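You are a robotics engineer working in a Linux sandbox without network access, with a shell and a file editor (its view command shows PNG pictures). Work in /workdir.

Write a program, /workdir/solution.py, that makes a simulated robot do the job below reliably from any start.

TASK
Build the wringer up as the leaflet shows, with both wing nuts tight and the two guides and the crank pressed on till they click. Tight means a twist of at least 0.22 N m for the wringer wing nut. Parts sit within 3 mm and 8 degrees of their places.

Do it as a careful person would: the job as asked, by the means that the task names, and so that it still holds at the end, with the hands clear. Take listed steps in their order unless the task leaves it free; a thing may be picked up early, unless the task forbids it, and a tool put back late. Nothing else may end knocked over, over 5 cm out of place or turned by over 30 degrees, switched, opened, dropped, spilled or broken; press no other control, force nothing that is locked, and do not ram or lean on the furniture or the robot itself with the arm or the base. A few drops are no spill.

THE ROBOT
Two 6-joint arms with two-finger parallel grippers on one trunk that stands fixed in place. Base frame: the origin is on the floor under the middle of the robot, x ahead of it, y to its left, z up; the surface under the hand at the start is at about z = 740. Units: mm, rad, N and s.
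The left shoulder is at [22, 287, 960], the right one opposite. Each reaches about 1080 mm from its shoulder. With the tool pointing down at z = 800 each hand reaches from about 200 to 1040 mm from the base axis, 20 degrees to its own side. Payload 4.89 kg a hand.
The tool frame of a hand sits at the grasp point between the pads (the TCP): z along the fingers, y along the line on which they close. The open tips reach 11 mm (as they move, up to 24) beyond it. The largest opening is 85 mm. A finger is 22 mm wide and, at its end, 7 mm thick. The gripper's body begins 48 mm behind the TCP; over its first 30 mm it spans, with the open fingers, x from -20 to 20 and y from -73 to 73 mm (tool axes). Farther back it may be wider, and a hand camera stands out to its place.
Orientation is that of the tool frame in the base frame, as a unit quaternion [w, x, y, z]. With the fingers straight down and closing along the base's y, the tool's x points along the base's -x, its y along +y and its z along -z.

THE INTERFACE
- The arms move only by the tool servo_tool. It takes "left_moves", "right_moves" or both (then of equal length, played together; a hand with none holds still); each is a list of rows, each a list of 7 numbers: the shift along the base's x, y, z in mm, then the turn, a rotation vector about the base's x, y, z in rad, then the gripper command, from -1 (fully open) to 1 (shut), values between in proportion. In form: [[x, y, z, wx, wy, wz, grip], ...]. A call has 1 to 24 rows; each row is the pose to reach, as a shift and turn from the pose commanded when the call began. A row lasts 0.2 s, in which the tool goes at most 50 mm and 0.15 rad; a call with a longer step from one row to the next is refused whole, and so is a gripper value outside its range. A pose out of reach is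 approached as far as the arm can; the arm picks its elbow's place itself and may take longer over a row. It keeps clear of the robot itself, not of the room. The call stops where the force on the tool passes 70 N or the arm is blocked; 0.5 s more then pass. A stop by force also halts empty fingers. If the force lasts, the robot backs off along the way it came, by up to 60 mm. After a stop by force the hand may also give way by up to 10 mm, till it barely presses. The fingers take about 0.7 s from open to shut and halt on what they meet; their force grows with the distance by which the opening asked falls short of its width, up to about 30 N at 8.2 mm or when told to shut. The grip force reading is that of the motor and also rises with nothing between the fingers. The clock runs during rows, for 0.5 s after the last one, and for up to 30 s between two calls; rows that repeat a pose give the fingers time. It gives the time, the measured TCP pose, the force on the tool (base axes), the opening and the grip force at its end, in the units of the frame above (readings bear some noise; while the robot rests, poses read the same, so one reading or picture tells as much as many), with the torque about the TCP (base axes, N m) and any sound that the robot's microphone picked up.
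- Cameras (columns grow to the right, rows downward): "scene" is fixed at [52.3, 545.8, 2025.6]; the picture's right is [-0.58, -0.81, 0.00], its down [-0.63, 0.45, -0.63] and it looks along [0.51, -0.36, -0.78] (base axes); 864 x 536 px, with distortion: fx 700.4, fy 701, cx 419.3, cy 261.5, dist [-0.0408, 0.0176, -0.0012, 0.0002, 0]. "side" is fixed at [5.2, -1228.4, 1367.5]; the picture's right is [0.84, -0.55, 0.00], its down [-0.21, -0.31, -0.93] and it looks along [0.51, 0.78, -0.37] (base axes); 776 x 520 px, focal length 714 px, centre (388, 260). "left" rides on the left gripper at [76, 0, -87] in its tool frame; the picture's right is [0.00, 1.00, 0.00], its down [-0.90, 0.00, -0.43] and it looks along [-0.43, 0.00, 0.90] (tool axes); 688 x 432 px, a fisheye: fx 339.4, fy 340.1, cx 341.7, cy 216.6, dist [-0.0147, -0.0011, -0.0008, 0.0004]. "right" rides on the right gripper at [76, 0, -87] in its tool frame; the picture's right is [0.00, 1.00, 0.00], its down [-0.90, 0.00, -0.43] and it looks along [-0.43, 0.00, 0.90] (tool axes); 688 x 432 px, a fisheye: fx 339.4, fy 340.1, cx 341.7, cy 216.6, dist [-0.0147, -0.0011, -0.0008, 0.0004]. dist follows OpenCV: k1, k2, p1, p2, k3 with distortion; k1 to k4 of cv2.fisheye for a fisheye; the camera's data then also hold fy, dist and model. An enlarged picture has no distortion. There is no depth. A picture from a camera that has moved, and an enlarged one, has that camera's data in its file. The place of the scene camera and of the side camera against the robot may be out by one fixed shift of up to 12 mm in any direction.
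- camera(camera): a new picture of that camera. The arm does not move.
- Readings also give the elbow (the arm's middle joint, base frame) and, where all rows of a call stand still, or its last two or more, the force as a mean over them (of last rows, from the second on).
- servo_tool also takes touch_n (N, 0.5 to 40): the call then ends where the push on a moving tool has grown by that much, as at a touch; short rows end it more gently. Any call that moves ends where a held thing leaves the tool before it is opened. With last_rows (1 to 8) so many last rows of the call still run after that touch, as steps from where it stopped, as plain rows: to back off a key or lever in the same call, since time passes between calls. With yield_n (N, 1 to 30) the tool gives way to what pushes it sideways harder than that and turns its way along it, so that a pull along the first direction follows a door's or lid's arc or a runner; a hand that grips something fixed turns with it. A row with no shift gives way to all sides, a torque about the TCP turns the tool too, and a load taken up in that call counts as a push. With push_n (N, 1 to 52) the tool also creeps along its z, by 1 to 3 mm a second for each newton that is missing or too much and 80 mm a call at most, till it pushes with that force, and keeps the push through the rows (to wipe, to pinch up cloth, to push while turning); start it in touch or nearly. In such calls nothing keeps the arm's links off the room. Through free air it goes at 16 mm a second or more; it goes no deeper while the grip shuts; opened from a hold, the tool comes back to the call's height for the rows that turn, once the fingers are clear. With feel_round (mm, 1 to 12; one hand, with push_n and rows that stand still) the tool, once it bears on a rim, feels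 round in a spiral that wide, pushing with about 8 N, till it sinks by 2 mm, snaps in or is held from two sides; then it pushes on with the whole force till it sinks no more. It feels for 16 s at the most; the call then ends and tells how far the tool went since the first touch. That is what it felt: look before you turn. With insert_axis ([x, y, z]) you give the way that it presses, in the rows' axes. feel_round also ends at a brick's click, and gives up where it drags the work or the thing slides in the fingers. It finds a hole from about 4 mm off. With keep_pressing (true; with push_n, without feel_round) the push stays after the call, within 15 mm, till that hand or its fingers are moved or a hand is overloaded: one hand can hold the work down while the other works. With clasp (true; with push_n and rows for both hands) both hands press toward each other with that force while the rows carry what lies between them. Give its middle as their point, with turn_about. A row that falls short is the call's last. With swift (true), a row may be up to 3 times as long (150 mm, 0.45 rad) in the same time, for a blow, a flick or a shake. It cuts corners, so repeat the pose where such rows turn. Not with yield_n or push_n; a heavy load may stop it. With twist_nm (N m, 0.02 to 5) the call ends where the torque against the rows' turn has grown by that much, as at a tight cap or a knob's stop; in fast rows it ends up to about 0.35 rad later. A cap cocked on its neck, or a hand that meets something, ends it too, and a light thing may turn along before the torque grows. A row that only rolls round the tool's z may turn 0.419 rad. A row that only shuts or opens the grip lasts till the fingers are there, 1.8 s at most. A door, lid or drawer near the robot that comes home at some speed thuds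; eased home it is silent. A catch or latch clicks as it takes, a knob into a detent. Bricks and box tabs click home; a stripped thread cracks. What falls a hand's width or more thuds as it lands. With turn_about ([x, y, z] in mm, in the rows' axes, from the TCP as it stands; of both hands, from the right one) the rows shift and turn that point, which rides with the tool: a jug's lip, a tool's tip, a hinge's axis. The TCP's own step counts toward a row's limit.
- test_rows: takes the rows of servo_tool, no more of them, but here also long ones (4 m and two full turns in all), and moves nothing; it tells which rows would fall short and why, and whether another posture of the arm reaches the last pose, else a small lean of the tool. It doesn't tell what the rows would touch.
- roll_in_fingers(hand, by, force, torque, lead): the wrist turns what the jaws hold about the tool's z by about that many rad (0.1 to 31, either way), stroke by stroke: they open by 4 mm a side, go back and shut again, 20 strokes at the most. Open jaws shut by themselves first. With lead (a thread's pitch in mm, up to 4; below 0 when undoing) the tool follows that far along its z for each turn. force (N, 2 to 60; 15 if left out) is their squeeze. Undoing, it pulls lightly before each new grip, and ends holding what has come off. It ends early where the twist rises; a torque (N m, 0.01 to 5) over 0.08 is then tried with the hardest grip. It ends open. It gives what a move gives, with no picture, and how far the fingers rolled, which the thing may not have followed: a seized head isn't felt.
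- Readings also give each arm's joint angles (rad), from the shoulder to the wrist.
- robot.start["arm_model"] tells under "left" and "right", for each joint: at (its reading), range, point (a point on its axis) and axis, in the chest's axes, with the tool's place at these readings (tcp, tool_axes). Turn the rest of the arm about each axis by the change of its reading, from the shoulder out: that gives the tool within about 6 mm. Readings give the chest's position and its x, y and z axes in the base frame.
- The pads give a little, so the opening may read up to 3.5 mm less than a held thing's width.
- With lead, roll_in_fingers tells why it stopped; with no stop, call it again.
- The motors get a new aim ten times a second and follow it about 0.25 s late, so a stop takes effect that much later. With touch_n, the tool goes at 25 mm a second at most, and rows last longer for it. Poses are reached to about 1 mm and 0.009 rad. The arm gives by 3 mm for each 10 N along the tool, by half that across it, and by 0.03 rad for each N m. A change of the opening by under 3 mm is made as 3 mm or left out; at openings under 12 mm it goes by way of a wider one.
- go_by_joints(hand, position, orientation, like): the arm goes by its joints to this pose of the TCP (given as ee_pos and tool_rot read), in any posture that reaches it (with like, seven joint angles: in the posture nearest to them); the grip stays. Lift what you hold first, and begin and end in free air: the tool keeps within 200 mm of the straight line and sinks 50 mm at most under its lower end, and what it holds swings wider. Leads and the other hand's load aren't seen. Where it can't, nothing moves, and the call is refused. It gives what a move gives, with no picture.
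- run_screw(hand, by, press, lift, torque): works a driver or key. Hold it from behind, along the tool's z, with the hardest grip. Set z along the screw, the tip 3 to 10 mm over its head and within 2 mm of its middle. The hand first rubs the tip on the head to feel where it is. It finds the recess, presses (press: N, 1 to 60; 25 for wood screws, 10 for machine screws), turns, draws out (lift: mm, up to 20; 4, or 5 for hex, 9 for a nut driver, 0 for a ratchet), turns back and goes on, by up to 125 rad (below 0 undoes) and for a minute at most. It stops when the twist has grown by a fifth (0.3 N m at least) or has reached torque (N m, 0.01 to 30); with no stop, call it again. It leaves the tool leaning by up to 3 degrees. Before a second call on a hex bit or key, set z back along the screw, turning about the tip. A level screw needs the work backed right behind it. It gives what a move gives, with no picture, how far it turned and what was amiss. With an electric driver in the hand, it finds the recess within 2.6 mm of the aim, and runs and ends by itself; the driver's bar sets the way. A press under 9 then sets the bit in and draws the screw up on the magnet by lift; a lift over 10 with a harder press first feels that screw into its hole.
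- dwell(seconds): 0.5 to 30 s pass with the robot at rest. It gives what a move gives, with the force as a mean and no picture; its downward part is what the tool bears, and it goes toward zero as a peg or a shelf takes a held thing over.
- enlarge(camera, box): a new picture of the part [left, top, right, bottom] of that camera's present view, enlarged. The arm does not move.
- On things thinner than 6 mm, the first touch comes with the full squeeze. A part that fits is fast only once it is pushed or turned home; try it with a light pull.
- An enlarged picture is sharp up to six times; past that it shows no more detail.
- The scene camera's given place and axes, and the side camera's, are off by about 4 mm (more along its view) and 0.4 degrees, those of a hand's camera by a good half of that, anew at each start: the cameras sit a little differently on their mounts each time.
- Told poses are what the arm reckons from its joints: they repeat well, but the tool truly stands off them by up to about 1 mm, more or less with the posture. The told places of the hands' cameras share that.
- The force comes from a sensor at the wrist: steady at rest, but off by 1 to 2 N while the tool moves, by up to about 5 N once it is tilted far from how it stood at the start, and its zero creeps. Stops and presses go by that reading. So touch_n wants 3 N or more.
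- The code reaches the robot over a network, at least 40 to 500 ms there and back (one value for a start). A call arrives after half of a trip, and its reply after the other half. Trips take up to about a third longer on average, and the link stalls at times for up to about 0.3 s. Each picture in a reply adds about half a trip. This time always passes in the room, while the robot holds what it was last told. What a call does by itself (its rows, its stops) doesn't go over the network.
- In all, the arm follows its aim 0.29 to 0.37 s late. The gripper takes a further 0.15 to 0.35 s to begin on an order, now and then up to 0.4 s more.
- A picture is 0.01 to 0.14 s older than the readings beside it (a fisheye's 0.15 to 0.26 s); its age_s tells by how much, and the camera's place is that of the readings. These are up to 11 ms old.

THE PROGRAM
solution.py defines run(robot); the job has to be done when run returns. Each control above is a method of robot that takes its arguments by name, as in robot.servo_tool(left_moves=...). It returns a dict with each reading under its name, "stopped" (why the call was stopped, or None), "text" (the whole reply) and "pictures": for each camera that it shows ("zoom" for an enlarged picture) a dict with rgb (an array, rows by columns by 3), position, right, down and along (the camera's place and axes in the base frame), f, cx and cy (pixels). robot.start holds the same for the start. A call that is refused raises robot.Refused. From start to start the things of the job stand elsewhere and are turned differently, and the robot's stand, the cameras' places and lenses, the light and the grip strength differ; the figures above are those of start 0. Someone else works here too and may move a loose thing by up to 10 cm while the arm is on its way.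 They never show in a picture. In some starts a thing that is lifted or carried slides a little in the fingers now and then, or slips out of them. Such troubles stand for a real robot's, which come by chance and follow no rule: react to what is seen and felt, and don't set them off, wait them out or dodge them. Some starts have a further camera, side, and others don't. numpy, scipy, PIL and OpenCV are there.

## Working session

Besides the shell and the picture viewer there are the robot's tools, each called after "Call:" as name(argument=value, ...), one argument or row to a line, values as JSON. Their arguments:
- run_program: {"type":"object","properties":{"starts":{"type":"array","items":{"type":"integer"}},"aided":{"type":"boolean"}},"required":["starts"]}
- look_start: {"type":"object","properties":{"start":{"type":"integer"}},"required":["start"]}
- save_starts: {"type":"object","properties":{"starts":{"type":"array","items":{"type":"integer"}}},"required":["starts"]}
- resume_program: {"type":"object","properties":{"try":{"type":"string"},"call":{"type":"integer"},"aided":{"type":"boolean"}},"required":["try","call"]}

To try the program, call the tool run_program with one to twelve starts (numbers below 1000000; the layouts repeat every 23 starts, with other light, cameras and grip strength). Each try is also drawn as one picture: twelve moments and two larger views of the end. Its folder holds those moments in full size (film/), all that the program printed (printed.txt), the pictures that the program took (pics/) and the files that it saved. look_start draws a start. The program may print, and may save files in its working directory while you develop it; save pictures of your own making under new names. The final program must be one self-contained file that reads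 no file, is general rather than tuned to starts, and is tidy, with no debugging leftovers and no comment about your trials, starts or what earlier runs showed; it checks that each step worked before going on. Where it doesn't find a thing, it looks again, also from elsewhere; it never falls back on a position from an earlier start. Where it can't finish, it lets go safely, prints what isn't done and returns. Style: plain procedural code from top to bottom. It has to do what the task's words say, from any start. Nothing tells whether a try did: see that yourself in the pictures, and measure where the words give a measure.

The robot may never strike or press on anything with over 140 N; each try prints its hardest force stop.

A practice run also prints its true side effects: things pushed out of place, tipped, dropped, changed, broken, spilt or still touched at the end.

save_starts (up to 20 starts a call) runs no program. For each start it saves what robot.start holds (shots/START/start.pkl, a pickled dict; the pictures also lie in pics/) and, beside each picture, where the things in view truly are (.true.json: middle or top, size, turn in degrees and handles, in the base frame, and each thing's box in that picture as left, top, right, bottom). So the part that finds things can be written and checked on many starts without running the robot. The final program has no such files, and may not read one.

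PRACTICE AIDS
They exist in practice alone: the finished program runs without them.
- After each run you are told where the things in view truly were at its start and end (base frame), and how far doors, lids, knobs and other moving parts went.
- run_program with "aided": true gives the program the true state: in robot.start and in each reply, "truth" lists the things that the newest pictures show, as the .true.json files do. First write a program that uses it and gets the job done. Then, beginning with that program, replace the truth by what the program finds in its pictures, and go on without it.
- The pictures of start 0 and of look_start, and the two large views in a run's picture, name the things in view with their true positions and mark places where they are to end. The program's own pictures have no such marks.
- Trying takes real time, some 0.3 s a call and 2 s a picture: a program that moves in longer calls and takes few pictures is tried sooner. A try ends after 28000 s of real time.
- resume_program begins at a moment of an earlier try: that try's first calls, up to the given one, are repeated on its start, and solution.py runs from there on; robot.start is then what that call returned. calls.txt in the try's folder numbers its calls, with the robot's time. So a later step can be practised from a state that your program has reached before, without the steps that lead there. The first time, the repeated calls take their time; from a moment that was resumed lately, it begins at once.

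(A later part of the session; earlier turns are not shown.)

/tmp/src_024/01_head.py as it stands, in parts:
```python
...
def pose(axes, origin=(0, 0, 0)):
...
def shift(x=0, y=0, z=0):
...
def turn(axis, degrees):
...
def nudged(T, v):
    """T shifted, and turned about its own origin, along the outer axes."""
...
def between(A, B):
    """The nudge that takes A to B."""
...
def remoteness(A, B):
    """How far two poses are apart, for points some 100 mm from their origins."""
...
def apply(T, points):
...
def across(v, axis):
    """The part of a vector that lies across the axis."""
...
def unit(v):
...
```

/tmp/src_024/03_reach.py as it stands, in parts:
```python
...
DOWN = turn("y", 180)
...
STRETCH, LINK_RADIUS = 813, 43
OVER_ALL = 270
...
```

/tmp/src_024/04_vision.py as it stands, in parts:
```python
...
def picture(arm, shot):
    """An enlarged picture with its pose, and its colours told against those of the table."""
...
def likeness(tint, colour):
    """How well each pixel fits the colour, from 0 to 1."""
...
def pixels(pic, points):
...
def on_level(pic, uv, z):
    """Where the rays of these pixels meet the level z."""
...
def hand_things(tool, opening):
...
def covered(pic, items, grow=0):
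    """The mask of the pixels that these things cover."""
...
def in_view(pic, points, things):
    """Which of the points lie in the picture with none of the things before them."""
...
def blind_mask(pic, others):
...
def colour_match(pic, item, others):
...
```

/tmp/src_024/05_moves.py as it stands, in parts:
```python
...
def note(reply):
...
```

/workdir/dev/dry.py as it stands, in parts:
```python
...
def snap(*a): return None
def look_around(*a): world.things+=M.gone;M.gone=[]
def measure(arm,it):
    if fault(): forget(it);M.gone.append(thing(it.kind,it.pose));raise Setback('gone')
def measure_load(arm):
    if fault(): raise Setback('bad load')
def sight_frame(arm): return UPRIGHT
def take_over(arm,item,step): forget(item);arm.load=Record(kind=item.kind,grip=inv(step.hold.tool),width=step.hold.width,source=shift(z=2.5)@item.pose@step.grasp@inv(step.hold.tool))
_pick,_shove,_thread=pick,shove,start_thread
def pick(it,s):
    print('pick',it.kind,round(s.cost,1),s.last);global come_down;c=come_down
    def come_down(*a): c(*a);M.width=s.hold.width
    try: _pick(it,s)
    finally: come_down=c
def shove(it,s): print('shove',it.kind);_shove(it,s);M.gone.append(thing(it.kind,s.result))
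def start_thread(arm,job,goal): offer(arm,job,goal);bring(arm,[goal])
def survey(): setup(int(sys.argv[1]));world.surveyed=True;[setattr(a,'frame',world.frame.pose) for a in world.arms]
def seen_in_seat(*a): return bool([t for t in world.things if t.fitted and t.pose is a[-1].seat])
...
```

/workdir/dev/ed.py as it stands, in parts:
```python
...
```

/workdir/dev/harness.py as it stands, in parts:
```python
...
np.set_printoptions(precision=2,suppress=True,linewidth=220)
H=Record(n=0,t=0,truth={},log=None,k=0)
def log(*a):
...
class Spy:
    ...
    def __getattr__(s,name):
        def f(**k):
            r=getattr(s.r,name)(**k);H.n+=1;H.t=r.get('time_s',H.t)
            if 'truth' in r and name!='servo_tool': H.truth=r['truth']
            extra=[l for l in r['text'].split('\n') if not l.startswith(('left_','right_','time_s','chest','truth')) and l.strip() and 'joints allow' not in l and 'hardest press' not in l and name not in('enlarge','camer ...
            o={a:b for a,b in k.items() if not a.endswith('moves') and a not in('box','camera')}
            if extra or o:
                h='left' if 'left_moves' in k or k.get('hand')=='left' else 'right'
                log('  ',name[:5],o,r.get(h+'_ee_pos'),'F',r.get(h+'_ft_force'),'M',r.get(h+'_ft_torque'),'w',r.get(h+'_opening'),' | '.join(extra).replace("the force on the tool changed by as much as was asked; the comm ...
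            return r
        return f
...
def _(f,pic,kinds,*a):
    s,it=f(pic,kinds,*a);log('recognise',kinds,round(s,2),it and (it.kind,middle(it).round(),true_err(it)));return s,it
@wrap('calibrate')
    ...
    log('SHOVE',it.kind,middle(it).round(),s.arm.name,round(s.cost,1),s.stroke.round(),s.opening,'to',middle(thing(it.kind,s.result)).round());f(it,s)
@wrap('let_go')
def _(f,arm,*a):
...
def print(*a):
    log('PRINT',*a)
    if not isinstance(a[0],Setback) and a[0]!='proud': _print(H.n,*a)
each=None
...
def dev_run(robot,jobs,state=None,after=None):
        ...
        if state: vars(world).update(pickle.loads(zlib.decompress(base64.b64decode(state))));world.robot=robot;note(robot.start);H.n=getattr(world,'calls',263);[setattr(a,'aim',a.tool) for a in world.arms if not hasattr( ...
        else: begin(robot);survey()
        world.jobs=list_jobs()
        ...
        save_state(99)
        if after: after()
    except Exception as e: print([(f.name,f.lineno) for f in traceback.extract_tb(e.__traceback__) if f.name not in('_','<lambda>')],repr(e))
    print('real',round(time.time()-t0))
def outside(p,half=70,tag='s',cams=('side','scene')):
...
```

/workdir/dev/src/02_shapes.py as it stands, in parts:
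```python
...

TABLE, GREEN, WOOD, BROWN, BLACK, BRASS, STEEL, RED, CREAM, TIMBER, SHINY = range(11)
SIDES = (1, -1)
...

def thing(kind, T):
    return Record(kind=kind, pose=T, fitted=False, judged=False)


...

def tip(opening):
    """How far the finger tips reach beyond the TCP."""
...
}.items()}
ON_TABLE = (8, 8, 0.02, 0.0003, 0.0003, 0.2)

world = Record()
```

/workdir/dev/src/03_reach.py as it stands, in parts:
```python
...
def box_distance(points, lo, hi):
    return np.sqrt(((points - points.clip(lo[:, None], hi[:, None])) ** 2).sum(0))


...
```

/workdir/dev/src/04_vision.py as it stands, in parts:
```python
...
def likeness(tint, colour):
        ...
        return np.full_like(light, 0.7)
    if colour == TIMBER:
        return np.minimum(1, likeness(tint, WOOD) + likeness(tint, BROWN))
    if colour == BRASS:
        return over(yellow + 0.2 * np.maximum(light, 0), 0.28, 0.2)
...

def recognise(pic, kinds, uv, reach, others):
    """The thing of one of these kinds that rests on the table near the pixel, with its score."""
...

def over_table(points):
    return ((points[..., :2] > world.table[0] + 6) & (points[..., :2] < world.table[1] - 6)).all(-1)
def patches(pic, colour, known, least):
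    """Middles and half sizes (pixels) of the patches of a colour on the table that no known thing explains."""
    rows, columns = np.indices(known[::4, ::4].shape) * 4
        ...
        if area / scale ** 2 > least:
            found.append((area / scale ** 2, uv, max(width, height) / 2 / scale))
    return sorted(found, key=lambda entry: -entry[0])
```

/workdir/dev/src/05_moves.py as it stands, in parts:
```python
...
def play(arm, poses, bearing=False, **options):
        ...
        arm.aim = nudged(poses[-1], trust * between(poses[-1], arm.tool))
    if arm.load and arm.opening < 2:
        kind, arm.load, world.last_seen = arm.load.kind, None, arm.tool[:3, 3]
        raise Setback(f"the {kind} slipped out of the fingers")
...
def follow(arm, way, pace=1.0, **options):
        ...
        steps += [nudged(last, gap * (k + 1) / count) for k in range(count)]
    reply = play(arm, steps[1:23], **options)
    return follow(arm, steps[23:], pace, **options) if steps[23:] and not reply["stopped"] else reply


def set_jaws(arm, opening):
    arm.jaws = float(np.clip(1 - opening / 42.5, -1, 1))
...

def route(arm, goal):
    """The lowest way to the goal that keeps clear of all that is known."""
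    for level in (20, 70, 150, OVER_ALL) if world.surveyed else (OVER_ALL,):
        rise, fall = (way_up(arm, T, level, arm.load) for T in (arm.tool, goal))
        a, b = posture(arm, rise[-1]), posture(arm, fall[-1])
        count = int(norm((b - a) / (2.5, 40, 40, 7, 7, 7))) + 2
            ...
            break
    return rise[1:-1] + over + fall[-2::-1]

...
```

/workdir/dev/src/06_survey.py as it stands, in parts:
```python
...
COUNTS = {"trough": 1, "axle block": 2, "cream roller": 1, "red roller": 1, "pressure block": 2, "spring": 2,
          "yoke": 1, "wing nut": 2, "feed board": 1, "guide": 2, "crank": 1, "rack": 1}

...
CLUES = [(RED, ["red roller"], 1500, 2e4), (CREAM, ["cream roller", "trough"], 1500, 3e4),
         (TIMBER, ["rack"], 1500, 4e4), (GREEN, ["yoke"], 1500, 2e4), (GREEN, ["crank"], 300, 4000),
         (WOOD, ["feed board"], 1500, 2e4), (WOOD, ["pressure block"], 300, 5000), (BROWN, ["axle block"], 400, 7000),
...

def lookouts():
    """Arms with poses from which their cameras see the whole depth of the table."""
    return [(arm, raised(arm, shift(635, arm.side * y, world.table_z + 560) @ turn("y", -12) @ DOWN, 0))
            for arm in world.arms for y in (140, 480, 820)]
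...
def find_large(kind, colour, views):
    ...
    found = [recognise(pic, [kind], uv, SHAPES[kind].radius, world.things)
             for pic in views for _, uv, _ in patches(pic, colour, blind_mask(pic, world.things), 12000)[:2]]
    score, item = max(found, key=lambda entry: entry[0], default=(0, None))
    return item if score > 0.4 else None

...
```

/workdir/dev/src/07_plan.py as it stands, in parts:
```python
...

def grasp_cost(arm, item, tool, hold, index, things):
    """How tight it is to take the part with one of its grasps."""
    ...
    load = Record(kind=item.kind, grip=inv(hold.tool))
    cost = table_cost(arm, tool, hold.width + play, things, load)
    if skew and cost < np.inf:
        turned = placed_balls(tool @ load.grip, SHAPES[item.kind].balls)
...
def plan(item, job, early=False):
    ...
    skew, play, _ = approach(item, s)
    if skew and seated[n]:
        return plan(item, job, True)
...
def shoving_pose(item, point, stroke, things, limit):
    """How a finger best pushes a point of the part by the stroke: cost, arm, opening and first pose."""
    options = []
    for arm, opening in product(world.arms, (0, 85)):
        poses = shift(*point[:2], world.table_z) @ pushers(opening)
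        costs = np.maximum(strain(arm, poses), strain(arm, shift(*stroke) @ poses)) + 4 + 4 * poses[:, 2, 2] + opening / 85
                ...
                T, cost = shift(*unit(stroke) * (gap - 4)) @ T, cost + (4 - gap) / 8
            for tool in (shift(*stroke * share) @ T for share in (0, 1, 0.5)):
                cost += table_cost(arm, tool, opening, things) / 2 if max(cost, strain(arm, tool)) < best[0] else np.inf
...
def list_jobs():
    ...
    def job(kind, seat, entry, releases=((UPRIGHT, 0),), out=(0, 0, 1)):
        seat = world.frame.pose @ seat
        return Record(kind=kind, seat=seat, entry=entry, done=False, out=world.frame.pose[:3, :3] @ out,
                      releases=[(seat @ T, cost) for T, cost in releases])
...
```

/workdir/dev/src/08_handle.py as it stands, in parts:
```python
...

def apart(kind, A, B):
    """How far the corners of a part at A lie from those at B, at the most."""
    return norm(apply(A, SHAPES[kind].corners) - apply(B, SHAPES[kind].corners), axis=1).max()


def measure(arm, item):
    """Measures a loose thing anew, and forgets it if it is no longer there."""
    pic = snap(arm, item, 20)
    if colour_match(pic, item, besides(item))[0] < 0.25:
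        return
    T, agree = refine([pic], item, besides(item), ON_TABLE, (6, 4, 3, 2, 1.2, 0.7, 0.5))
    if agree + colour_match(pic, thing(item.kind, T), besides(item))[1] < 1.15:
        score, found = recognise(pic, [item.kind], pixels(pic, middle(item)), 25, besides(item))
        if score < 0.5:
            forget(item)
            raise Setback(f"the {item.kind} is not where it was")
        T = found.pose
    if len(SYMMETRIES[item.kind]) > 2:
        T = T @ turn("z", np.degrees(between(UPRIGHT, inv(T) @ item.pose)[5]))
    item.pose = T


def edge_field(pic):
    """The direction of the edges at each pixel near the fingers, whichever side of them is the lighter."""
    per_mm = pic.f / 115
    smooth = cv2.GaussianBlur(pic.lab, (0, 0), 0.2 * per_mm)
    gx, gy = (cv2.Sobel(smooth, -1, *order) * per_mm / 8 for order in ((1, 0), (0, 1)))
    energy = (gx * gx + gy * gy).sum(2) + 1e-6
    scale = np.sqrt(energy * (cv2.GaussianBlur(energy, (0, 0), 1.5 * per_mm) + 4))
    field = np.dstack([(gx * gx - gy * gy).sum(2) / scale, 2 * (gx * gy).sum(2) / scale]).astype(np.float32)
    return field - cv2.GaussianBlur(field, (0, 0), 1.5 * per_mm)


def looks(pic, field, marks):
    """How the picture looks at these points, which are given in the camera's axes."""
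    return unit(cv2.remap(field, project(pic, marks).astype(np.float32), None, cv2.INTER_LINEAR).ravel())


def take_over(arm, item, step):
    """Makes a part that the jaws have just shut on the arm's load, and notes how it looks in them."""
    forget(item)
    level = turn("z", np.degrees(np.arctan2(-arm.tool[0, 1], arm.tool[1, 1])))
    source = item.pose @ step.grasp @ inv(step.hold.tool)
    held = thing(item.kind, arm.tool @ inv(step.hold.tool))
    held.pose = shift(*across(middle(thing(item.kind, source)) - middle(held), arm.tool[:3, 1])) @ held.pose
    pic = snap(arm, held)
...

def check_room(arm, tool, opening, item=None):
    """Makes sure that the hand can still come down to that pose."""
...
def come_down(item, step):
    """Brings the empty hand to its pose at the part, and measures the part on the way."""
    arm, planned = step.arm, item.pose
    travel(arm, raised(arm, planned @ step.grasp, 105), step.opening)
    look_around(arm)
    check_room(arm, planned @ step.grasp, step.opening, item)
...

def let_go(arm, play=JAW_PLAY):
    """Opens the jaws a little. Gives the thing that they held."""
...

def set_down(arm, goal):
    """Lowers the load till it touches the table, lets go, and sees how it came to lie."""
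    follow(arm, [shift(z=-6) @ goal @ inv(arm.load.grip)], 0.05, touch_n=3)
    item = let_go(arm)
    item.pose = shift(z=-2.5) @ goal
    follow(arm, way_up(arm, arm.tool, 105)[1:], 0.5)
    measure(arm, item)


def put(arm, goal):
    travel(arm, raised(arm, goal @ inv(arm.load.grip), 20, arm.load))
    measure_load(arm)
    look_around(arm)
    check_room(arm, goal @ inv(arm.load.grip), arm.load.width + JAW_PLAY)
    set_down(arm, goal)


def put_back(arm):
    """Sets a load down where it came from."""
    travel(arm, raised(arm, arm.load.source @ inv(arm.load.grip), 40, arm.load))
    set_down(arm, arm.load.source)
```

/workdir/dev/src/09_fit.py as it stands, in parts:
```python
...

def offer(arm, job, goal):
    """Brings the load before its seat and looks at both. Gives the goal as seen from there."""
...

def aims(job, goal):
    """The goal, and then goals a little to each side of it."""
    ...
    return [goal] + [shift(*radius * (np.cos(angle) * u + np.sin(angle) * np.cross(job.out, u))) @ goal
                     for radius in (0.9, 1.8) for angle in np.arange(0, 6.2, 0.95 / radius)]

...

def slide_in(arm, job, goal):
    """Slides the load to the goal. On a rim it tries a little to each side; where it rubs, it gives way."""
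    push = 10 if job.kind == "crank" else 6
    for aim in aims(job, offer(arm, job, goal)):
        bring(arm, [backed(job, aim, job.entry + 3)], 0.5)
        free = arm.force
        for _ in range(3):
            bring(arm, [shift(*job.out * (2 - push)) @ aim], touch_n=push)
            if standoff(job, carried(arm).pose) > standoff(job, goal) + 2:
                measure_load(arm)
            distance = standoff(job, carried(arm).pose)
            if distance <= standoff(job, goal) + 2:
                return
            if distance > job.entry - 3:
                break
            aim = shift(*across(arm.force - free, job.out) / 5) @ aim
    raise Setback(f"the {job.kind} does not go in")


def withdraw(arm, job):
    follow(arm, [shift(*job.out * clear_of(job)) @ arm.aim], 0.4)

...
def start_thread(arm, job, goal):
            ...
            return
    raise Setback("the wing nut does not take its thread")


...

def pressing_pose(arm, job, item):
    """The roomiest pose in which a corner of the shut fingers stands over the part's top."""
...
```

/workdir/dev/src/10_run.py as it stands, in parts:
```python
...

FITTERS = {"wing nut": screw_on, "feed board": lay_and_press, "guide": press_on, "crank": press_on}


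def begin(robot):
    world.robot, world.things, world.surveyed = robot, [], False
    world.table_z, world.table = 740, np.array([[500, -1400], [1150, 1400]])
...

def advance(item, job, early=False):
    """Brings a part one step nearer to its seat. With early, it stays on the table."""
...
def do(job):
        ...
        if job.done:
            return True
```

```bash
cd /workdir/dev; python3 - <<'E'
exec(open('ed.py').read())
ed('02','''def thing(kind, T):
    return Record(kind=kind, pose=T, fitted=False, judged=False)
''','''def thing(kind, T, views=()):
    """A thing at a pose. One that leans or lies on another keeps the pictures that show it so."""
    return Record(kind=kind, pose=T, views=list(views), fitted=False, judged=False)
''','''ON_TABLE = (8, 8, 0.02, 0.0003, 0.0003, 0.2)
''','''ON_TABLE, LEANING = (8, 8, 0.02, 0.0003, 0.0003, 0.2), (8, 8, 3, 0.2, 0.2, 0.2)
''','''def tip(opening):''','''def apart(kind, A, B):
    """How far the corners of a part at A lie from those at B, at the most."""
    return norm(apply(A, SHAPES[kind].corners) - apply(B, SHAPES[kind].corners), axis=1).max()


def tip(opening):''','STEEL, RED, CREAM, TIMBER, SHINY = range(11)','STEEL, RED, CREAM, SHINY = range(10)','TIMBER','WOOD')
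ed('03','''    return np.sqrt(((points - points.clip(lo[:, None], hi[:, None])) ** 2).sum(0))
''','''    distance = np.sqrt(((points - points.clip(lo[:, None], hi[:, None])) ** 2).sum(0))
    return np.where(distance > 0, distance, -np.inf)
''')
ed('04','''    if colour == TIMBER:
        return np.minimum(1, likeness(tint, WOOD) + likeness(tint, BROWN))
''','',('def recognise','def over_table'),'''def propped(pic, item, others):
    """The thing's pose, moved along the line of sight till it just bears on the table or on other things."""
    back = unit(pic.eye[:3, 3] - middle(item))
    for distance in range(-12, 60):
        T = shift(*back * distance) @ item.pose
        balls = placed_balls(T, SHAPES[item.kind].balls)
        if balls[:, 2].min() > world.table_z - 0.5 and gaps(balls, others, 1).min() > -1.5:
            return T
    return item.pose


def rated(pic, kind, T, others, leaning=False):
    """Fits a guess to the picture. Gives a score from 0 to 1, and the thing."""
    form = SHAPES[kind]
    wide = max(3, form.radius / 12)
    reaches = (wide, wide, wide / 2, 1.5, 1, 0.6)
    for _ in range(2 if leaning else 0):
        T, _ = refine([pic], thing(kind, propped(pic, thing(kind, T), others)), others, LEANING, reaches)
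        T = propped(pic, thing(kind, T), others)
    T, agree = refine([pic], thing(kind, T), others, ON_TABLE, reaches)
    share, match = colour_match(pic, thing(kind, T), others)
    overlap = np.mean(gaps(placed_balls(T, form.balls), others, 1) < -1)
    return (agree + match) / 2 * min(1, share / 0.7) - min(0.25, 2 * overlap), thing(kind, T, [pic] * leaning)


def best_of(*entries):
    return max(entries, key=lambda entry: entry[0], default=(0, None))


def recognise(pic, kinds, uv, reach, others):
    """The thing of one of these kinds that lies near the pixel, with its score."""
    blind = blind_mask(pic, [other for other in others if other.kind not in ("rack", "frame")])
    results = []
    for kind in kinds:
        form, found = SHAPES[kind], []
        for rest, yaws, doubt in RESTS[kind]:
            height = world.table_z + apply(rest, form.middle)[2]
            x, y, _ = on_level(pic, uv, height)[0]
            guesses = [shift(x, y, world.table_z) @ turn("z", yaw) @ rest for yaw in yaws]
            found += [(score - doubt, doubt, T) for score, T in match_poses(pic, kind, guesses, reach, blind)[:3]]
        found.sort(key=lambda entry: -entry[0])
        for score, doubt, T in found[:8]:
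            if score > max(0.15, found[0][0] - 0.2):
                T = match_poses(pic, kind, [T], reach / 2, blind)[0][1]
                score, item = rated(pic, kind, T, others)
                results.append((score - doubt, item))
    results.sort(key=lambda entry: -entry[0])
    if world.surveyed and best_of(*results)[0] < 0.75:
        for _, item in results[:5]:
            score, item = rated(pic, item.kind, item.pose, others, True)
            results.append((score - 0.15, item))
    return best_of(*results)


def long_end_right(pic, roller):
    """Whether the picture shows the cream roller's long axle at the end where its pose has it."""
    votes = 0
    for side in SIDES:
        line = apply(roller.pose, [(0, 0, side * z) for z in range(AXLE_END - 21, AXLE_END - 4)])
        aside = unit(np.cross(roller.pose[:3, 2], line[0] - pic.eye[:3, 3]))
        strip = line[:, None] + np.linspace(-8, 8, 17)[:, None] * aside
        if in_view(pic, strip.reshape(-1, 3), hand_things(pic.tool, pic.opening) + [world.frame]).all():
            bands = np.median(cv2.remap(pic.tint, pixels(pic, strip).astype(np.float32), None, cv2.INTER_LINEAR), axis=0)
            votes += side * (norm(np.diff(bands, axis=0), axis=1).sum() - 0.8)
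    return votes >= 0


''')
ed('05','''    if arm.load and arm.opening < 2:
''','''    if arm.load and (arm.opening < max(2, arm.load.width - 7) or "left the tool" in reply["text"]):
''',
'''    reply = play(arm, steps[1:23], **options)
    return follow(arm, steps[23:], pace, **options) if steps[23:] and not reply["stopped"] else reply
''','''    reply = play(arm, steps[1:23], **options)
    if "left the tool" in reply["text"]:
        return follow(arm, steps[np.argmin([remoteness(T, arm.tool) for T in steps[:23]]):], pace, **options)
    return follow(arm, steps[23:], pace, **options) if steps[23:] and not reply["stopped"] else reply
''','''def route(arm, goal):''','''def rise(arm, level, pace=0.5):
    return follow(arm, way_up(arm, arm.tool, level, arm.load)[1:], pace)


def route(arm, goal):''','''        rise, fall = (way_up(arm, T, level, arm.load) for T in (arm.tool, goal))
        a, b = posture(arm, rise[-1]), posture(arm, fall[-1])''','''        up, down = (way_up(arm, T, level, arm.load) for T in (arm.tool, goal))
        a, b = posture(arm, up[-1]), posture(arm, down[-1])''','return rise[1:-1] + over + fall[-2::-1]','return up[1:-1] + over + down[-2::-1]')
ed('06',', "crank": 1, "rack": 1}',', "crank": 1}','(TIMBER, ["rack"], 1500, 4e4), ','',
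'''    score, item = max(found, key=lambda entry: entry[0], default=(0, None))
''','''    score, item = best_of(*found)
''',
('def look_around','def survey'),'''def measure(arm, item):
    """Measures a loose thing anew, and forgets it if it is no longer there."""
    kind, pic, others = item.kind, snap(arm, item, 20), besides(item)
    if colour_match(pic, item, others)[0] < 0.25:
        return
    views = item.views[-2:] + [pic]
    T, agree = refine(views, item, others, LEANING if item.views else ON_TABLE, (6, 4, 3, 2, 1.2, 0.7, 0.5))
    found = thing(kind, T, views if item.views else ())
    score = (agree + colour_match(pic, found, others)[1]) / 2 + 0.08 * (apart(kind, T, item.pose) < 3)
    if score < 0.8:
        score, found = best_of((score, found), recognise(pic, [kind], pixels(pic, middle(item)), 25, others))
    if score < 0.48:
        forget(item)
        raise Setback(f"the {kind} is not where it was")
    T = found.pose if kind != "cream roller" or long_end_right(pic, found) else found.pose @ DOWN
    T = min(T @ SYMMETRIES[kind], key=lambda S: apart(kind, S, item.pose))
    if len(SYMMETRIES[kind]) > 2:
        T = T @ turn("z", np.degrees(between(UPRIGHT, inv(T) @ item.pose)[5]))
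    item.pose, item.views = T, found.views


def explained(pic, colour):
    """The mask of the pixels where known things may show this colour. Parts may lie on the frame's base."""
    known = [item for item in besides() if item is not world.frame or colour in (GREEN, BLACK, STEEL, CREAM)]
    return blind_mask(pic, [item for item in known if item.kind != "rack" or colour in (WOOD, BROWN, BRASS)])


def add_rack():
    """Notes the rack, which stands under the two rollers."""
    rollers = loose("red roller") + loose("cream roller")
    if len(rollers) == 2 and not any(item.kind == "rack" for item in world.things):
        (x0, y0), (x1, y1) = (roller.pose[:2, 3] for roller in rollers)
        yaw = np.degrees(np.arctan2(y1 - y0, x1 - x0))
        world.things.append(thing("rack", shift((x0 + x1) / 2, (y0 + y1) / 2, world.table_z) @ turn("z", yaw)))


def look_around(arm, least_score=0.66):
    """Forgets loose things that are gone from the camera's view, and adds missing ones that are in it."""
    pic = snap(arm)
    for item in loose():
        share, match = colour_match(pic, item, besides(item))
        if share > 0.6 and match < 0.35:
            forget(item)
    for colour, kinds, least, most in CLUES:
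        for area, uv in patches(pic, colour, explained(pic, colour), least)[:8] if any(map(lacks, kinds)) else ():
            if area > most or not any(map(lacks, kinds)) or covered(pic, loose())[int(uv[1]), int(uv[0])]:
                continue
            spot, radius = on_level(pic, uv, world.table_z + 12)[0], SHAPES[kinds[0]].radius
            close = snap(arm, thing("wing nut", shift(*spot)), 1.4 * radius)
            score, item = recognise(close, kinds, pixels(close, spot), max(15, 0.7 * radius), besides())
            if score > least_score and lacks(item.kind) and over_table(middle(item)):
                world.things.append(item)
                add_rack()
                if item.kind == "cream roller" and not long_end_right(snap(arm, item, 35), item):
                    item.pose = item.pose @ DOWN


def search(least_score=0.66):
    """Looks for what is missing, first where a thing was last seen and then from elsewhere."""
    views = [(arm, T) for arm, T in lookouts() if world.table[0, 1] - 100 < T[1, 3] < world.table[1, 1] + 100]
    views.sort(key=lambda view: abs(view[1][1, 3] - world.last_seen[1]))
    for arm, T in views + [(arm, T) for arm in world.arms for T in frame_views(arm)]:
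        travel(arm, T, 85)
        look_around(arm, least_score)
        if not missing():
            break
    world.unfound = missing()


''','for _, uv, _ in patches','for _, uv in patches')
ed('04','"""Middles and half sizes (pixels) of the patches','"""Areas and middle pixels of the patches','found.append((area / scale ** 2, uv, max(width, height) / 2 / scale))','found.append((area / scale ** 2, uv))')
ed('07','''def grasp_cost(arm''','''def mistrust(tool):
    """A cost for tool poses near those that did not work out."""
    return 4 * sum(norm((tool - T) * (100, 100, 100, 1)) < 30 for T in world.failed)


def grasp_cost(arm''','cost = table_cost(arm, tool, hold.width + play, things, load)\n','cost = table_cost(arm, tool, hold.width + play, things, load) + mistrust(tool)\n',
'    if skew and seated[n]:','    if (skew or item.views) and seated[n] and "roller" not in item.kind:',
'''        poses = shift(*point[:2], world.table_z) @ pushers(opening)''','''        poses = shift(*point[:2], floor) @ pushers(opening)''',
'''    options = []
    for arm, opening in product''','''    options, floor = [], max(world.table_z, apply(item.pose, SHAPES[item.kind].corners)[:, 2].min())
    for arm, opening in product''',
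'''            for tool in (shift(*stroke * share)''','''            cost += mistrust(T)
            for tool in (shift(*stroke * share)''',
'return Record(kind=kind, seat=seat, entry=entry, done=False,','return Record(kind=kind, seat=seat, entry=entry, part=None, arm=None, done=False,\n                     ')
ed('08',('def apart','def edge_field'),'',
('def measure_load','def check_room'),'''def measure_load(arm):
    """Measures how far the load has slid in the fingers since it was last looked at."""
    load, pic = arm.load, snap(arm, carried(arm))
    field, up = edge_field(pic), pic.eye[2, :3]
    score, sunk = max((load.look @ looks(pic, field, load.marks - d * up) - 0.1 * (d != 0), d) for d in np.arange(-5, 14, 0.25))
    if score < 0.1:
        raise Setback(f"the {load.kind} does not lie in the fingers as it should")
    load.grip, load.marks = shift(*-sunk * arm.tool[2, :3]) @ load.grip, load.marks - sunk * up
    load.look = unit(load.look + looks(pic, field, load.marks))
    return score


''',
('def check_room','def let_go'),'''def has_room(arm, tool, opening, item=None):
    """Whether the hand can still come down to that pose."""
    others = [other for other in world.things if other is not item]
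    return (np.hypot(*posture(arm, tool)[1:3]) < STRETCH + 1.5
            and room_along(arm, way_up(arm, tool, 105), opening, others, arm.load) > 0.5)


def failure(tool, words):
    """A setback that the tool's pose is to blame for."""
    world.failed.append(tool)
    return Setback(words)


def come_down(item, step):
    """Brings the empty hand to its pose at the part, and measures the part on the way."""
    arm, planned = step.arm, item.pose
    travel(arm, raised(arm, planned @ step.grasp, 105), step.opening)
    look_around(arm)
    if not any(other is item for other in world.things):
        raise Setback(f"the {item.kind} is not where it was")
    for short in (4, 0):
        measure(arm, item)
        if apart(item.kind, planned, item.pose) > 7:
            raise Setback(f"the {item.kind} lies otherwise than planned for")
        goal = shift(z=short) @ item.pose @ step.grasp
        if short and not has_room(arm, item.pose @ step.grasp, step.opening, item):
            raise Setback(f"there is no room to get at the {item.kind}")
        follow(arm, way_up(arm, goal, 105)[::-1] if short else [goal], touch_n=5)
        if norm(between(arm.tool, goal)[:3]) > 3:
            raise Setback(f"the fingers met something on the way to the {item.kind}")


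def shove(item, step):
    """Pushes a part over the table to where it can be taken."""
    come_down(item, step)
    follow(step.arm, [shift(*step.stroke) @ step.arm.aim], 0.1, touch_n=6)
    forget(item)
    follow(step.arm, [shift(*unit(step.stroke) * -8) @ step.arm.aim], 0.2)


def pick(item, step):
    """Takes a part up. For the flat wings of a nut on its side, the finger tips first feel for the table."""
    arm = step.arm
    come_down(item, step)
    if item.kind == "wing nut" and step.hold.width > 30 and abs(item.pose[2, 1]) > 0.8:
        follow(arm, [shift(z=-5) @ arm.aim], 0.03, touch_n=3)
        follow(arm, [shift(z=0.3 + (tip(arm.opening) - tip(step.hold.width)) * arm.tool[2, 2]) @ arm.tool])
    set_jaws(arm, 0)
    if not -5 < arm.opening - step.hold.width < 2.5:
        set_jaws(arm, step.opening)
        raise Setback(f"the fingers did not get the {item.kind}")
    take_over(arm, item, step)
    if stopped := rise(arm, 60, 0.4)["stopped"]:
        raise Setback(stopped)


''',
('def failure','def come_down'),'',
'''    arm, planned = step.arm, item.pose
''','''    arm, planned = step.arm, item.pose
    world.tried.append(planned @ step.grasp)
''',
('def set_down','def put_back'),'''def set_down(arm, goal):
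    """Lowers the load till it touches the table, lets go, and sees how it came to lie."""
    for push in (3, 5):
        if carried(arm).pose[2, 3] > goal[2, 3] + 1:
            follow(arm, [shift(z=-6) @ goal @ inv(arm.load.grip)], 0.05, touch_n=push)
    item = let_go(arm)
    item.pose = shift(z=-2.5) @ goal
    rise(arm, 105)
    measure(arm, item)


def put(arm, goal):
    travel(arm, raised(arm, goal @ inv(arm.load.grip), 20, arm.load))
    measure_load(arm)
    look_around(arm)
    if not has_room(arm, goal @ inv(arm.load.grip), arm.load.width + JAW_PLAY):
        raise Setback(f"there is no room to put the {arm.load.kind} down")
    set_down(arm, goal)


''')
ed('07',('def mistrust','def grasp_cost'),'''def mistrust(tool):
    """A cost for a tool pose that has been tried more than once for the present job."""
    return 4 * max(0, sum(norm((tool - T) * (100, 100, 100, 1)) < 30 for T in world.tried) - 1)


''')
ed('09',('def slide_in','def start_thread'),'''def slide_in(arm, job, goal):
    """Slides the load to the goal. On a rim it tries a little to each side; where it rubs, it gives way."""
    enough = standoff(job, goal) + (3.3 if job.kind == "trough" else 2)
    pushes = (10, 12, 14) if job.kind == "crank" else (6, 8, 11, 14, 14)
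    for aim in aims(job, goal):
        bring(arm, [backed(job, aim, job.entry + 3)], 0.5)
        free = arm.force
        for push in pushes:
            bring(arm, [shift(*job.out * (2 - pushes[0])) @ aim], touch_n=push)
            if standoff(job, carried(arm).pose) > enough:
                measure_load(arm)
            distance = standoff(job, carried(arm).pose)
            if distance <= enough:
                return True
            if distance > job.entry - 3:
                break
            aim = shift(*across(arm.force - free, job.out) / 5) @ aim
    return False


''','''    for aim in aims(job, offer(arm, job, goal)):
        bring(arm, [backed(job, aim, job.entry + 3)] * 3)''','''    for aim in aims(job, goal):
        bring(arm, [backed(job, aim, job.entry + 3)] * 3)''',
('''            return
    raise Setback("the wing nut does not''','def pressing_pose'),'''            return True
    return False


def in_seat(arm, job):
    """Whether the hand's camera sees the job's part in its seat, from here or from elsewhere."""
    item, others = thing(job.kind, job.seat), besides(job.part)
    for view in [arm.tool] + frame_views(arm)[1:4]:
        if view is not arm.tool:
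            travel(arm, view, 85)
        pic = snap(arm, item)
        _, agree = refine([pic], item, others, (1, 1, 2, 0.01, 0.01, 0.01), (3, 2, 1, 0.6))
        share, match = colour_match(pic, item, others)
        if share > 0.1 and agree + match > {"wing nut": 0.55, "cream roller": 1.15}.get(job.kind, 0.85):
            return True
    return False


def note_seated(arm, job):
    job.arm, job.part = arm, thing(job.kind, job.seat)
    job.part.fitted = True
    world.things.append(job.part)


def check_seated(job):
    if not in_seat(job.arm, job):
        forget(job.part)
        job.part = None
        raise Setback(f"the {job.kind} did not stay in its place")


def fit(arm, job, goal):
    """Brings the load before its seat, looks at both, puts it in and lets go."""
    travel(arm, backed(job, goal, clear_of(job)) @ inv(arm.load.grip))
    measure_load(arm)
    if (start_thread if job.kind == "wing nut" else slide_in)(arm, job, sight_frame(arm) @ goal):
        item = let_go(arm, 6)
        forget(item)
        note_seated(arm, job)
        job.left_at = item.pose
    follow(arm, [shift(*job.out * max(clear_of(job), 40)) @ arm.aim], 0.4)
    if arm.load:
        raise Setback(f"the {job.kind} does not go in")
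    check_seated(job)


def tighten(job):
    """Runs a nut down its stud. Tells whether it is tight on the yoke."""
    arm = job.arm
    hold = min((hold for hold in HOLDS[job.kind] if hold.fits), key=lambda hold: remoteness(job.left_at @ hold.tool, arm.tool))
    travel(arm, shift(z=30) @ job.left_at @ hold.tool, hold.width + JAW_PLAY)
    follow(arm, [job.left_at @ hold.tool], touch_n=5)
    for _ in range(6):
        reply = note(world.robot.roll_in_fingers(hand=arm.name, by=31, lead=PITCH, torque=TIGHT))
        arm.aim, arm.jaws = arm.tool, 1 - arm.opening / 42.5
        if "torque asked for" in reply["text"]:
            break
    tight = "torque asked for" in reply["text"] and standoff(job, arm.tool @ inv(hold.tool)) < 3.5
    rise(arm, OVER_ALL)
    if tight:
        world.things.append(thing("wings", job.seat))
    return tight


''',('def offer','def aims'),'','for radius in (0.9, 1.8)','for radius in (0.9, 1.8)',
('def pressing_pose',''),'''def pressing_pose(job):
    """The roomiest pose in which a corner of the shut fingers stands over the part's top."""
    def cost(T):
        way = [shift(*job.out * -d) @ T for d in (12, 5)] + way_up(job.arm, T, OVER_ALL)
        return (strain(job.arm, T) + 1.5 * T[:3, 2] @ job.out + mistrust(T)
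                + tightness(room_along(job.arm, way, 0, besides(job.part)), 2)
                + tightness(3 * room_along(job.arm, way[1:], 0, [job.part]), 2))

    poses = [job.seat @ shift(z=TOPS[job.kind] + 15) @ turn("z", heading) @ turn("y", -tilt) @ shift(7.5, 0, -5)
             @ turn("z", flip) @ DOWN @ shift(z=-tip(0))
             for heading, tilt, flip in product(range(0, 360, 30), (15, 22, 30, 38, 45), (0, 180))]
    least, T = min(((cost(T), T) for T in poses if strain(job.arm, T) < np.inf), key=lambda entry: entry[0], default=(np.inf, None))
    if least == np.inf:
        job.arm = next(arm for arm in world.arms if arm is not job.arm)
        raise Setback(f"there is no room to press the {job.kind} home")
    return T


def press(job):
    """Presses on the part with shut fingers. Tells whether the board lies down, or another part has clicked.

    A crank that is let go sags on its axle, so the fingers meet it low and rub it up straight.
    """
    arm, start = job.arm, pressing_pose(job)
    sag, force = CRANK_SAG * (job.kind == "crank"), 8 if job.kind == "feed board" else 55
    world.tried.append(start)
    rise(arm, 150)
    travel(arm, shift(*job.out * 1.5 * sag) @ shift(z=-sag) @ start, 0)
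    free = arm.force
    follow(arm, [shift(*job.out * -15) @ shift(z=-sag) @ start], 0.04, touch_n=4)
    for _ in range(sag // 3):
        follow(arm, [shift(*job.out * -2.7) @ shift(z=3.2) @ arm.aim], 0.03, bearing=True)
    for _ in range(25):
        if not world.clicked and (arm.force - free) @ job.out < force and between(arm.tool, start)[:3] @ job.out < 15:
            follow(arm, [shift(*job.out * -1.5) @ arm.aim], bearing=True)
    proud = 10 - between(arm.tool, start)[:3] @ job.out
    follow(arm, [shift(*job.out * 1.5 * sag) @ start], 0.2)
    rise(arm, OVER_ALL)
    return abs(proud + 1) < 2.5 if job.kind == "feed board" else world.clicked


def secure(job):
    """Tightens a seated part or presses it home, if it needs that."""
    if job.kind == "wing nut":
        job.done = tighten(job)
    else:
        job.done = job.kind not in TOPS or world.clicked or press(job)
    if not job.done:
        check_seated(job)
        raise Setback(f"the {job.kind} is not home yet")


''','''    measure_load(arm)
    if (start_thread''','''    measure_load(arm)
    world.clicked = False
    if (start_thread''')
ed('10',('FITTERS = ','def begin'),'','world.robot, world.things, world.surveyed = robot, [], False','''world.robot, world.surveyed, world.clicked = robot, False, False
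    world.things, world.jobs, world.tried, world.spare_moves = [], [], [], 30''',
('def advance',''),'''def last_job(item):
    return [job for job in world.jobs if job.kind == item.kind][-1]


def advance(item, job, early=False):
    """Brings a part one step nearer to its seat, if there is a way. With early, it stays on the table."""
    cost = access(item, besides(item))
    step = plan(item, job, early) if cost < np.inf else None
    push = plan_shove(item) if cost > 9 or not step else None
    if push and (not step or push.cost + 4 < cost):
        shove(item, push)
    elif step:
        pick(item, step)
        if step.last:
            fit(step.arm, job, step.goal)
        else:
            put(step.arm, step.goal)
    return bool(push or step)


def free_hemmed_in():
    """Moves a loose part that would be much harder to take when its turn comes. Tells whether there was one."""
    for item in loose() if world.spare_moves else ():
        if not item.judged:
            later = access(item, built_before(last_job(item)))
            if later == np.inf or later > 3 and later > access(item, besides(item)) + 2:
                world.spare_moves -= 1
                if advance(item, last_job(item), True):
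                    return True
            item.judged = True
    return False


def clear_around(item):
    """Moves the nearest loose part away from a thing. Tells whether there was one."""
    near = [(gaps(placed_balls(other.pose, SHAPES[other.kind].balls), [item], 150).min(), other)
            for other in loose() if other is not item and "roller" not in other.kind]
    return any(gap < 150 and advance(other, last_job(other), True) for gap, other in sorted(near, key=lambda entry: entry[0]))


def take_stock(job):
    """Puts back what a hand still holds, and looks for what is missing. A part may have fallen into its seat."""
    for arm in world.arms:
        if arm.load:
            put_back(arm)
    arm = min(world.arms, key=lambda arm: norm(arm.tool[:3, 3] - job.seat[:3, 3]))
    if lacks(job.kind) and not job.part and norm(world.last_seen[:2] - job.seat[:2, 3]) < 80 and in_seat(arm, job):
        note_seated(arm, job)
    if missing() not in ([], world.unfound):
        search()
    for least_score in (0.6, 0.45):
        if not job.part and not loose(job.kind):
            search(least_score)


def do(job):
    """Works at a job till it is done, there is no way on, or it has gone wrong too often."""
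    world.tried = []
    for _ in range(30):
        try:
            take_stock(job)
            if job.part:
                secure(job)
            elif not free_hemmed_in():
                parts = sorted(loose(job.kind), key=lambda item: access(item, besides(item)))
                if not any(advance(item, job) for item in parts) and not any(map(clear_around, parts)):
                    print(f"no {job.kind} can be got at")
                    return False
        except (Setback, world.robot.Refused) as setback:
            print(setback)
        if job.done:
            break
    return job.done


def leave():
    """Lets go of what is held, and takes both hands clear."""
    for arm in world.arms:
        try:
            if arm.load:
                put_back(arm)
        except Setback as setback:
            print(setback)
        park(arm)


def run(robot):
    begin(robot)
    if survey():
        world.jobs = list_jobs()
        for job in world.jobs:
            if not do(job):
                print("not done:", ", ".join(job.kind for job in world.jobs if not job.done))
                break
    else:
        print("not done: anything, since the wringer's frame was not found")
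    leave()
''')
ed('06',('def survey',''),'''def find_frame(height):
    """Finds the table, the frame and the leaflet from that height, and how the hand cameras truly sit."""
    world.things, views = [], []
    for arm, T in lookouts(height):
        travel(arm, T)
        views.append(snap(arm))
    world.table = find_table(views)
    world.frame = find_large("frame", GREEN, views)
    if not world.frame:
        raise Setback("the frame is not in sight")
    world.things.append(world.frame)
    world.things += filter(None, [find_large("leaflet", STEEL, views)])
    for arm in world.arms[::-1]:
        views = []
        for T in frame_views(arm):
            travel(arm, T)
            views.append(snap(arm, world.frame))
        arm.camera_error, arm.frame, agree = calibrate(world.frame, views)
        if agree < 0.4:
            raise Setback("the frame is not clearly seen")
        world.frame.pose = arm.frame
    world.frame.pose = nudged(world.arms[0].frame, between(world.arms[0].frame, world.arms[1].frame) / 2)


def survey():
    """Finds the frame and the parts. Tells whether the work can begin."""
    for height in (560, 490, 620):
        try:
            find_frame(height)
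            world.last_seen = apply(world.frame.pose, (0, 400, 0))
            search()
            world.surveyed = True
            break
        except Setback as setback:
            print(setback)
    return world.surveyed


''','def lookouts():','def lookouts(height=560):','world.table_z + 560','world.table_z + height')
ed('09','''def note_seated(arm, job):
    job.arm, job.part = arm, thing(job.kind, job.seat)''','''def note_seated(arm, job, T):
    job.arm, job.part, job.left_at = arm, thing(job.kind, job.seat), T''','''        note_seated(arm, job)
        job.left_at = item.pose
''','''        note_seated(arm, job, item.pose)
''')
ed('10','note_seated(arm, job)','note_seated(arm, job, job.releases[0][0])')
E
cat dry.py | head -70; cat p1.py | head -30
```

```text
# kinematic dry run with mocked vision: dry.py LAYOUT [fault rate]
import sys
exec(open('tl.py').read());exec(open('p1.py').read().split("if __name__")[0].replace('from tl import *',''))
rng=np.random.default_rng(int(sys.argv[3]) if len(sys.argv)>3 else 0);P=float(sys.argv[2]) if len(sys.argv)>2 else 0
fault=lambda:rng.random()<P
M=Record(width=0,gone=[],n=0,pressing=0)
class Fake:
    class Refused(Exception): pass
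    start=pickle.load(open('/workdir/shots/0/start.pkl','rb'))
    def reply(s,text='',stopped=None):
        r=dict(text=text,stopped=stopped);M.n+=1
        for a in world.arms:
            q=Rotation.from_matrix(a.tool[:3,:3]).as_quat();r|={a.name+'_ee_pos':a.tool[:3,3],a.name+'_tool_rot':np.roll(q,1),a.name+'_opening':a.opening,a.name+'_ft_force':[0,0,0],a.name+'_ft_torque':[0,0,0]}
        return r
    def servo_tool(s,left_moves=None,right_moves=None,**k):
        arm=world.arms[left_moves is None];rows=np.array(left_moves or right_moves);d=np.diff(np.vstack([np.zeros(7),rows]),axis=0)
        assert len(rows)<=24 and norm(d[:,:3],axis=1).max()<50,rows
        arm.tool=nudged(arm.tool,rows[-1,:6]);arm.opening=max(42.5*(1-rows[-1,6]),M.width if arm.opening>2 else 0)
        if rows[-1,6]<1 and len(rows)==1 and not rows[0,:3].any(): M.width=0;arm.opening=42.5*(1-rows[-1,6])
        if np.hypot(*posture(arm,arm.tool)[1:3])>817: print('  OVERREACH',posture(arm,arm.tool))
        if arm.load and rng.random()<P/10: arm.opening=M.width=0;M.gone.append(thing(arm.load.kind,shift(z=-2.5)@arm.load.source))
        f=sys._getframe(3).f_code.co_name
        return s.reply('heard: snap' if f=='press' and len(rows)==1 and not fault() else '')
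    def roll_in_fingers(s,**k): return s.reply('fingers rolled: 36.0\nstopped: torque asked for','the twist at the wrist rose to the torque asked for')|{'fingers rolled':36}
def snap(*a): return None
def look_around(*a): world.things+=M.gone;M.gone=[]
def measure(arm,it):
    if fault(): forget(it);M.gone.append(thing(it.kind,it.pose));raise Setback('gone')
def measure_load(arm):
    if fault(): raise Setback('bad load')
def sight_frame(arm): return UPRIGHT
def take_over(arm,item,step): forget(item);arm.load=Record(kind=item.kind,grip=inv(step.hold.tool),width=step.hold.width,source=shift(z=2.5)@item.pose@step.grasp@inv(step.hold.tool))
_pick,_shove,_thread=pick,shove,start_thread
def pick(it,s):
    print('pick',it.kind,round(s.cost,1),s.last);global come_down;c=come_down
    def come_down(*a): c(*a);M.width=s.hold.width
    try: _pick(it,s)
    finally: come_down=c
def shove(it,s): print('shove',it.kind);_shove(it,s);M.gone.append(thing(it.kind,s.result))
def start_thread(arm,job,goal): offer(arm,job,goal);bring(arm,[goal])
def survey(): setup(int(sys.argv[1]));world.surveyed=True;[setattr(a,'frame',world.frame.pose) for a in world.arms]
def seen_in_seat(*a): return bool([t for t in world.things if t.fitted and t.pose is a[-1].seat])
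if 'run' in globals(): run(Fake())
else:
    begin(Fake());survey();world.jobs=list_jobs()
    for job in world.jobs: assert do(job)
print(M.n,'calls')
from tl import *
import time,pickle
world.table_z=740;world.surveyed=True
world.arms=[Record(name=h,side=s,base=np.array([60,420*s,960.]),load=None) for h,s in(('left',1),('right',-1))]
def setup(i):
    its=[thing(*true_pose(t)) for t in layout(i)]
    for t in its:
        if 'roller' not in t.kind: t.pose[2,3]+=740-apply(t.pose,SHAPES[t.kind].corners)[:,2].min()
    fy=[t for t in its if t.kind=='red roller'][0].pose[1,3]-330
    world.frame=thing('frame',shift(850,fy,740));world.table=np.array([[575,fy-650],[1190,fy+710]])
    world.things=[world.frame,thing('rack',shift(695,fy+330,740)),thing('leaflet',shift(1075,fy+400,740))]+its
if __name__=='__main__':
  for i in map(int,sys.argv[1:]):
    setup(i);o=[];t0=time.time()
    for job in list_jobs():
        c=[t for t in world.things if t.kind==job.kind and not t.fitted]
        P=[(plan(t,job,[u for u in world.things if u is not t]),t) for t in c]
        p,t=min(P,key=lambda a:a[0].cost if a[0] else 1e9)
        o.append(job.kind[:4]+':'+('NONE' if not p else f'{p.cost:.1f}'+''.join(('LR'[c[0]] if k%2==0 else '>')+f'{np.degrees(np.arccos(min(1,-T[2,2]))):.0f}' for k,(c,T) in enumerate(zip(p.chain,p.tools)))))
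        t.pose=job.seat;t.fitted=True
    print(i,int(world.frame.pose[1,3]),round(time.time()-t0),*o,flush=True)
```

```bash
cd /workdir/dev; python3 - <<'E'
exec(open('ed.py').read())
ed('09','''    world.clicked = False
    if (start''','''    if (start''','''    tight = "torque asked for" in reply["text"] and standoff(job, arm.tool @ inv(hold.tool)) < 3.5
''','''    job.left_at = backed(job, job.left_at, max(0, standoff(job, arm.tool @ inv(hold.tool))))
    tight = "torque asked for" in reply["text"] and standoff(job, job.left_at) < 3.5
''')
ed('10','    world.tried = []\n','    world.tried, world.clicked = [], False\n','''        search()
    for least''','''        search()
    if job.arm and not job.part and lacks(job.kind):
        print(f"the {job.kind} was felt to go in and is seen nowhere else")
        note_seated(job.arm, job, job.left_at)
    for least''')
ed('./dry.py','def start_thread(arm,job,goal): offer(arm,job,goal);bring(arm,[goal])','def start_thread(arm,job,goal): bring(arm,[backed(job,goal,2)]);return True',
"for a in world.arms]\ndef seen","for a in world.arms];world.unfound=[];return True\ndef seen",('def seen_in_seat','if \'run\''),'def in_seat(arm,job): return bool(job.part) and not fault()\n_press=press\ndef press(job): return _press(job) or job.kind=="feed board"\n')
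ed('./harness.py',"""        def f(**k):
""","""        def f(**k):
            if time.time()>H.end: raise TimeoutError()
            for a in getattr(world,'arms',()):
                rows=k.get(a.name+'_moves')
                if rows and a.load and len(k)==1 and len(rows)>3 and norm(rows[-1][:3])>25 and H.rng.random()<H.drop:
                    j=H.rng.integers(0,len(rows)-2);rows+=[list(rows[-1]) for _ in range(min(4,24-len(rows)))]
                    for row in rows[j:j+3]: row[6]=1-(a.opening+12)/42.5
                    log('DROP',a.load.kind,(a.tool[:3,3]+rows[j+1][:3]).round())
""","H=Record(n=0,t=0,truth={},log=None,k=0)","H=Record(n=0,t=0,truth={},log=None,k=0,end=time.time()+3000,drop=0,rng=np.random.default_rng(1))",
"else: begin(robot);survey()","else: begin(robot);assert survey()",
"    print('real',round(time.time()-t0))","    print('real',round(time.time()-t0),'cpu',round(time.process_time()))",
"        if after: after()\n","        if after: after()\n        leave()\n",
"s,it=f(pic,kinds,*a);log('recognise',kinds,round(s,2),it and (it.kind,middle(it).round(),true_err(it)));return s,it",
"""s,it=f(pic,kinds,*a);log('recognise',kinds,round(s,2),it and (it.kind,middle(it).round(),true_err(it),it.pose[2,:3]),'LEAN'*bool(it and it.views))
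    if world.surveyed and s>.44: draw(pic,[it],world.things,f'r {it.kind} {s:.2f}')
    return s,it
@wrap('in_seat')
def _(f,arm,job):
    n=H.n;r=f(arm,job);log('seat',job.kind,r,H.n-n,H.agree,np.round(colour_match(H.pic,thing(job.kind,job.seat),besides(job.part)),2),'true',true_err(thing(job.kind,job.seat)));return r""",
"""    if not isinstance(a[0],Setback) and a[0]!='proud': _print(H.n,*a)""","""    if not isinstance(a[0],Setback): _print(H.n,*a)""",
"and 'hardest press' not in l","and 'hardest press' not in l and 'stops so far' not in l",
"@wrap('let_go')","""@wrap('set_jaws')
def _(f,arm,w):
    r=f(arm,w)
    if w==0: log('shut',arm.opening)
    return r
@wrap('let_go')""")
ed('./harness.py',"and a[0]!='proud'","") if 0 else None
E
grep -n "def run" src/*; (time python3 dry.py 6 0.1 2>&1 | tail -40 | tr '\n' ';') 2>&1 | cut -c1-1500 &
cat > t16.py <<'E'
exec(open('/workdir/dev/tl.py').read())
import time
ims=[]
for run,n,kind in (((24,57),945,'wing nut'),((24,57),950,'wing nut'),((24,57),157,'wing nut'),((24,57),109,'wing nut'),((24,62),128,'wing nut'),((24,57),931,'wing nut'),((24,57),777,'pressure block'),((24,63),179,'trough')):
    pic,arm=rec(run,n);t0=time.time()
    s,it=recognise(pic,[kind],pic.size/2,25,[t for t in world.things if t.kind!=kind])
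    print(n,round(s,2),it and (it.pose[2,:3],middle(it),len(it.views)),round(time.time()-t0,1))
E
python3 t16.py; wait
```

```text
src/10_run.py:107:def run(robot):
945 0.89 (array([0.33, 0.95, 0.  ]), array([651.55,  55.63, 747.76]), 0) 0.3
950 0.87 (array([ 0.33,  0.95, -0.  ]), array([650.41,  56.21, 747.76]), 0) 0.3
157 0.75 (array([-0.22,  0.98, -0.01]), array([ 884.11, -107.06,  747.63]), 1) 0.7
109 0.83 (array([-0.33,  0.95,  0.  ]), array([ 879.5 , -107.81,  747.76]), 0) 0.3
128 0.88 (array([-0.33,  0.95, -0.  ]), array([1022.85, -350.8 ,  747.76]), 0) 0.1
931 0.94 (array([0., 1., 0.]), array([ 701.54, -149.07,  747.8 ]), 0) 0.3
777 0.82 (array([-1., -0., -0.]), array([657.56, -28.02, 755.68]), 0) 0.6
179 0.47 (array([0., 0., 1.]), array([1160.75,   95.6 ,  751.9 ]), 0) 0.4
pick wing nut 3.4 False;pick wing nut 0.4 True;pick wing nut 0.1 True;pick feed board 5.6 True;pick guide 3.6 False;gone;pick guide 3.6 False;pick guide 3.4 False;pick guide 0.4 True;gone;pick guide 0.4 True;the guide is not home yet;the guide is not home yet;the guide is not home yet;the guide is not home yet;the guide is not home yet;the guide is not home yet;the guide is not home yet;the guide is not home yet;the guide is not home yet;the guide did not stay in its place;the guide was felt to go in and is seen nowhere else;the guide is not home yet;the guide is not home yet;the guide is not home yet;the guide is not home yet;the guide is not home yet;the guide is not home yet;the guide is not home yet;the guide is not home yet;the guide is not home yet;the guide is not home yet;the guide is not home yet;the guide is not home yet;the guide is not home yet;the guide did not stay in its place;the guide was felt to go in and is seen nowhere else;the guide is not home yet;not done: guide, guide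, crank;552 calls;
real	0m55.906s
user	0m55.687s
sys	0m0.141s
```

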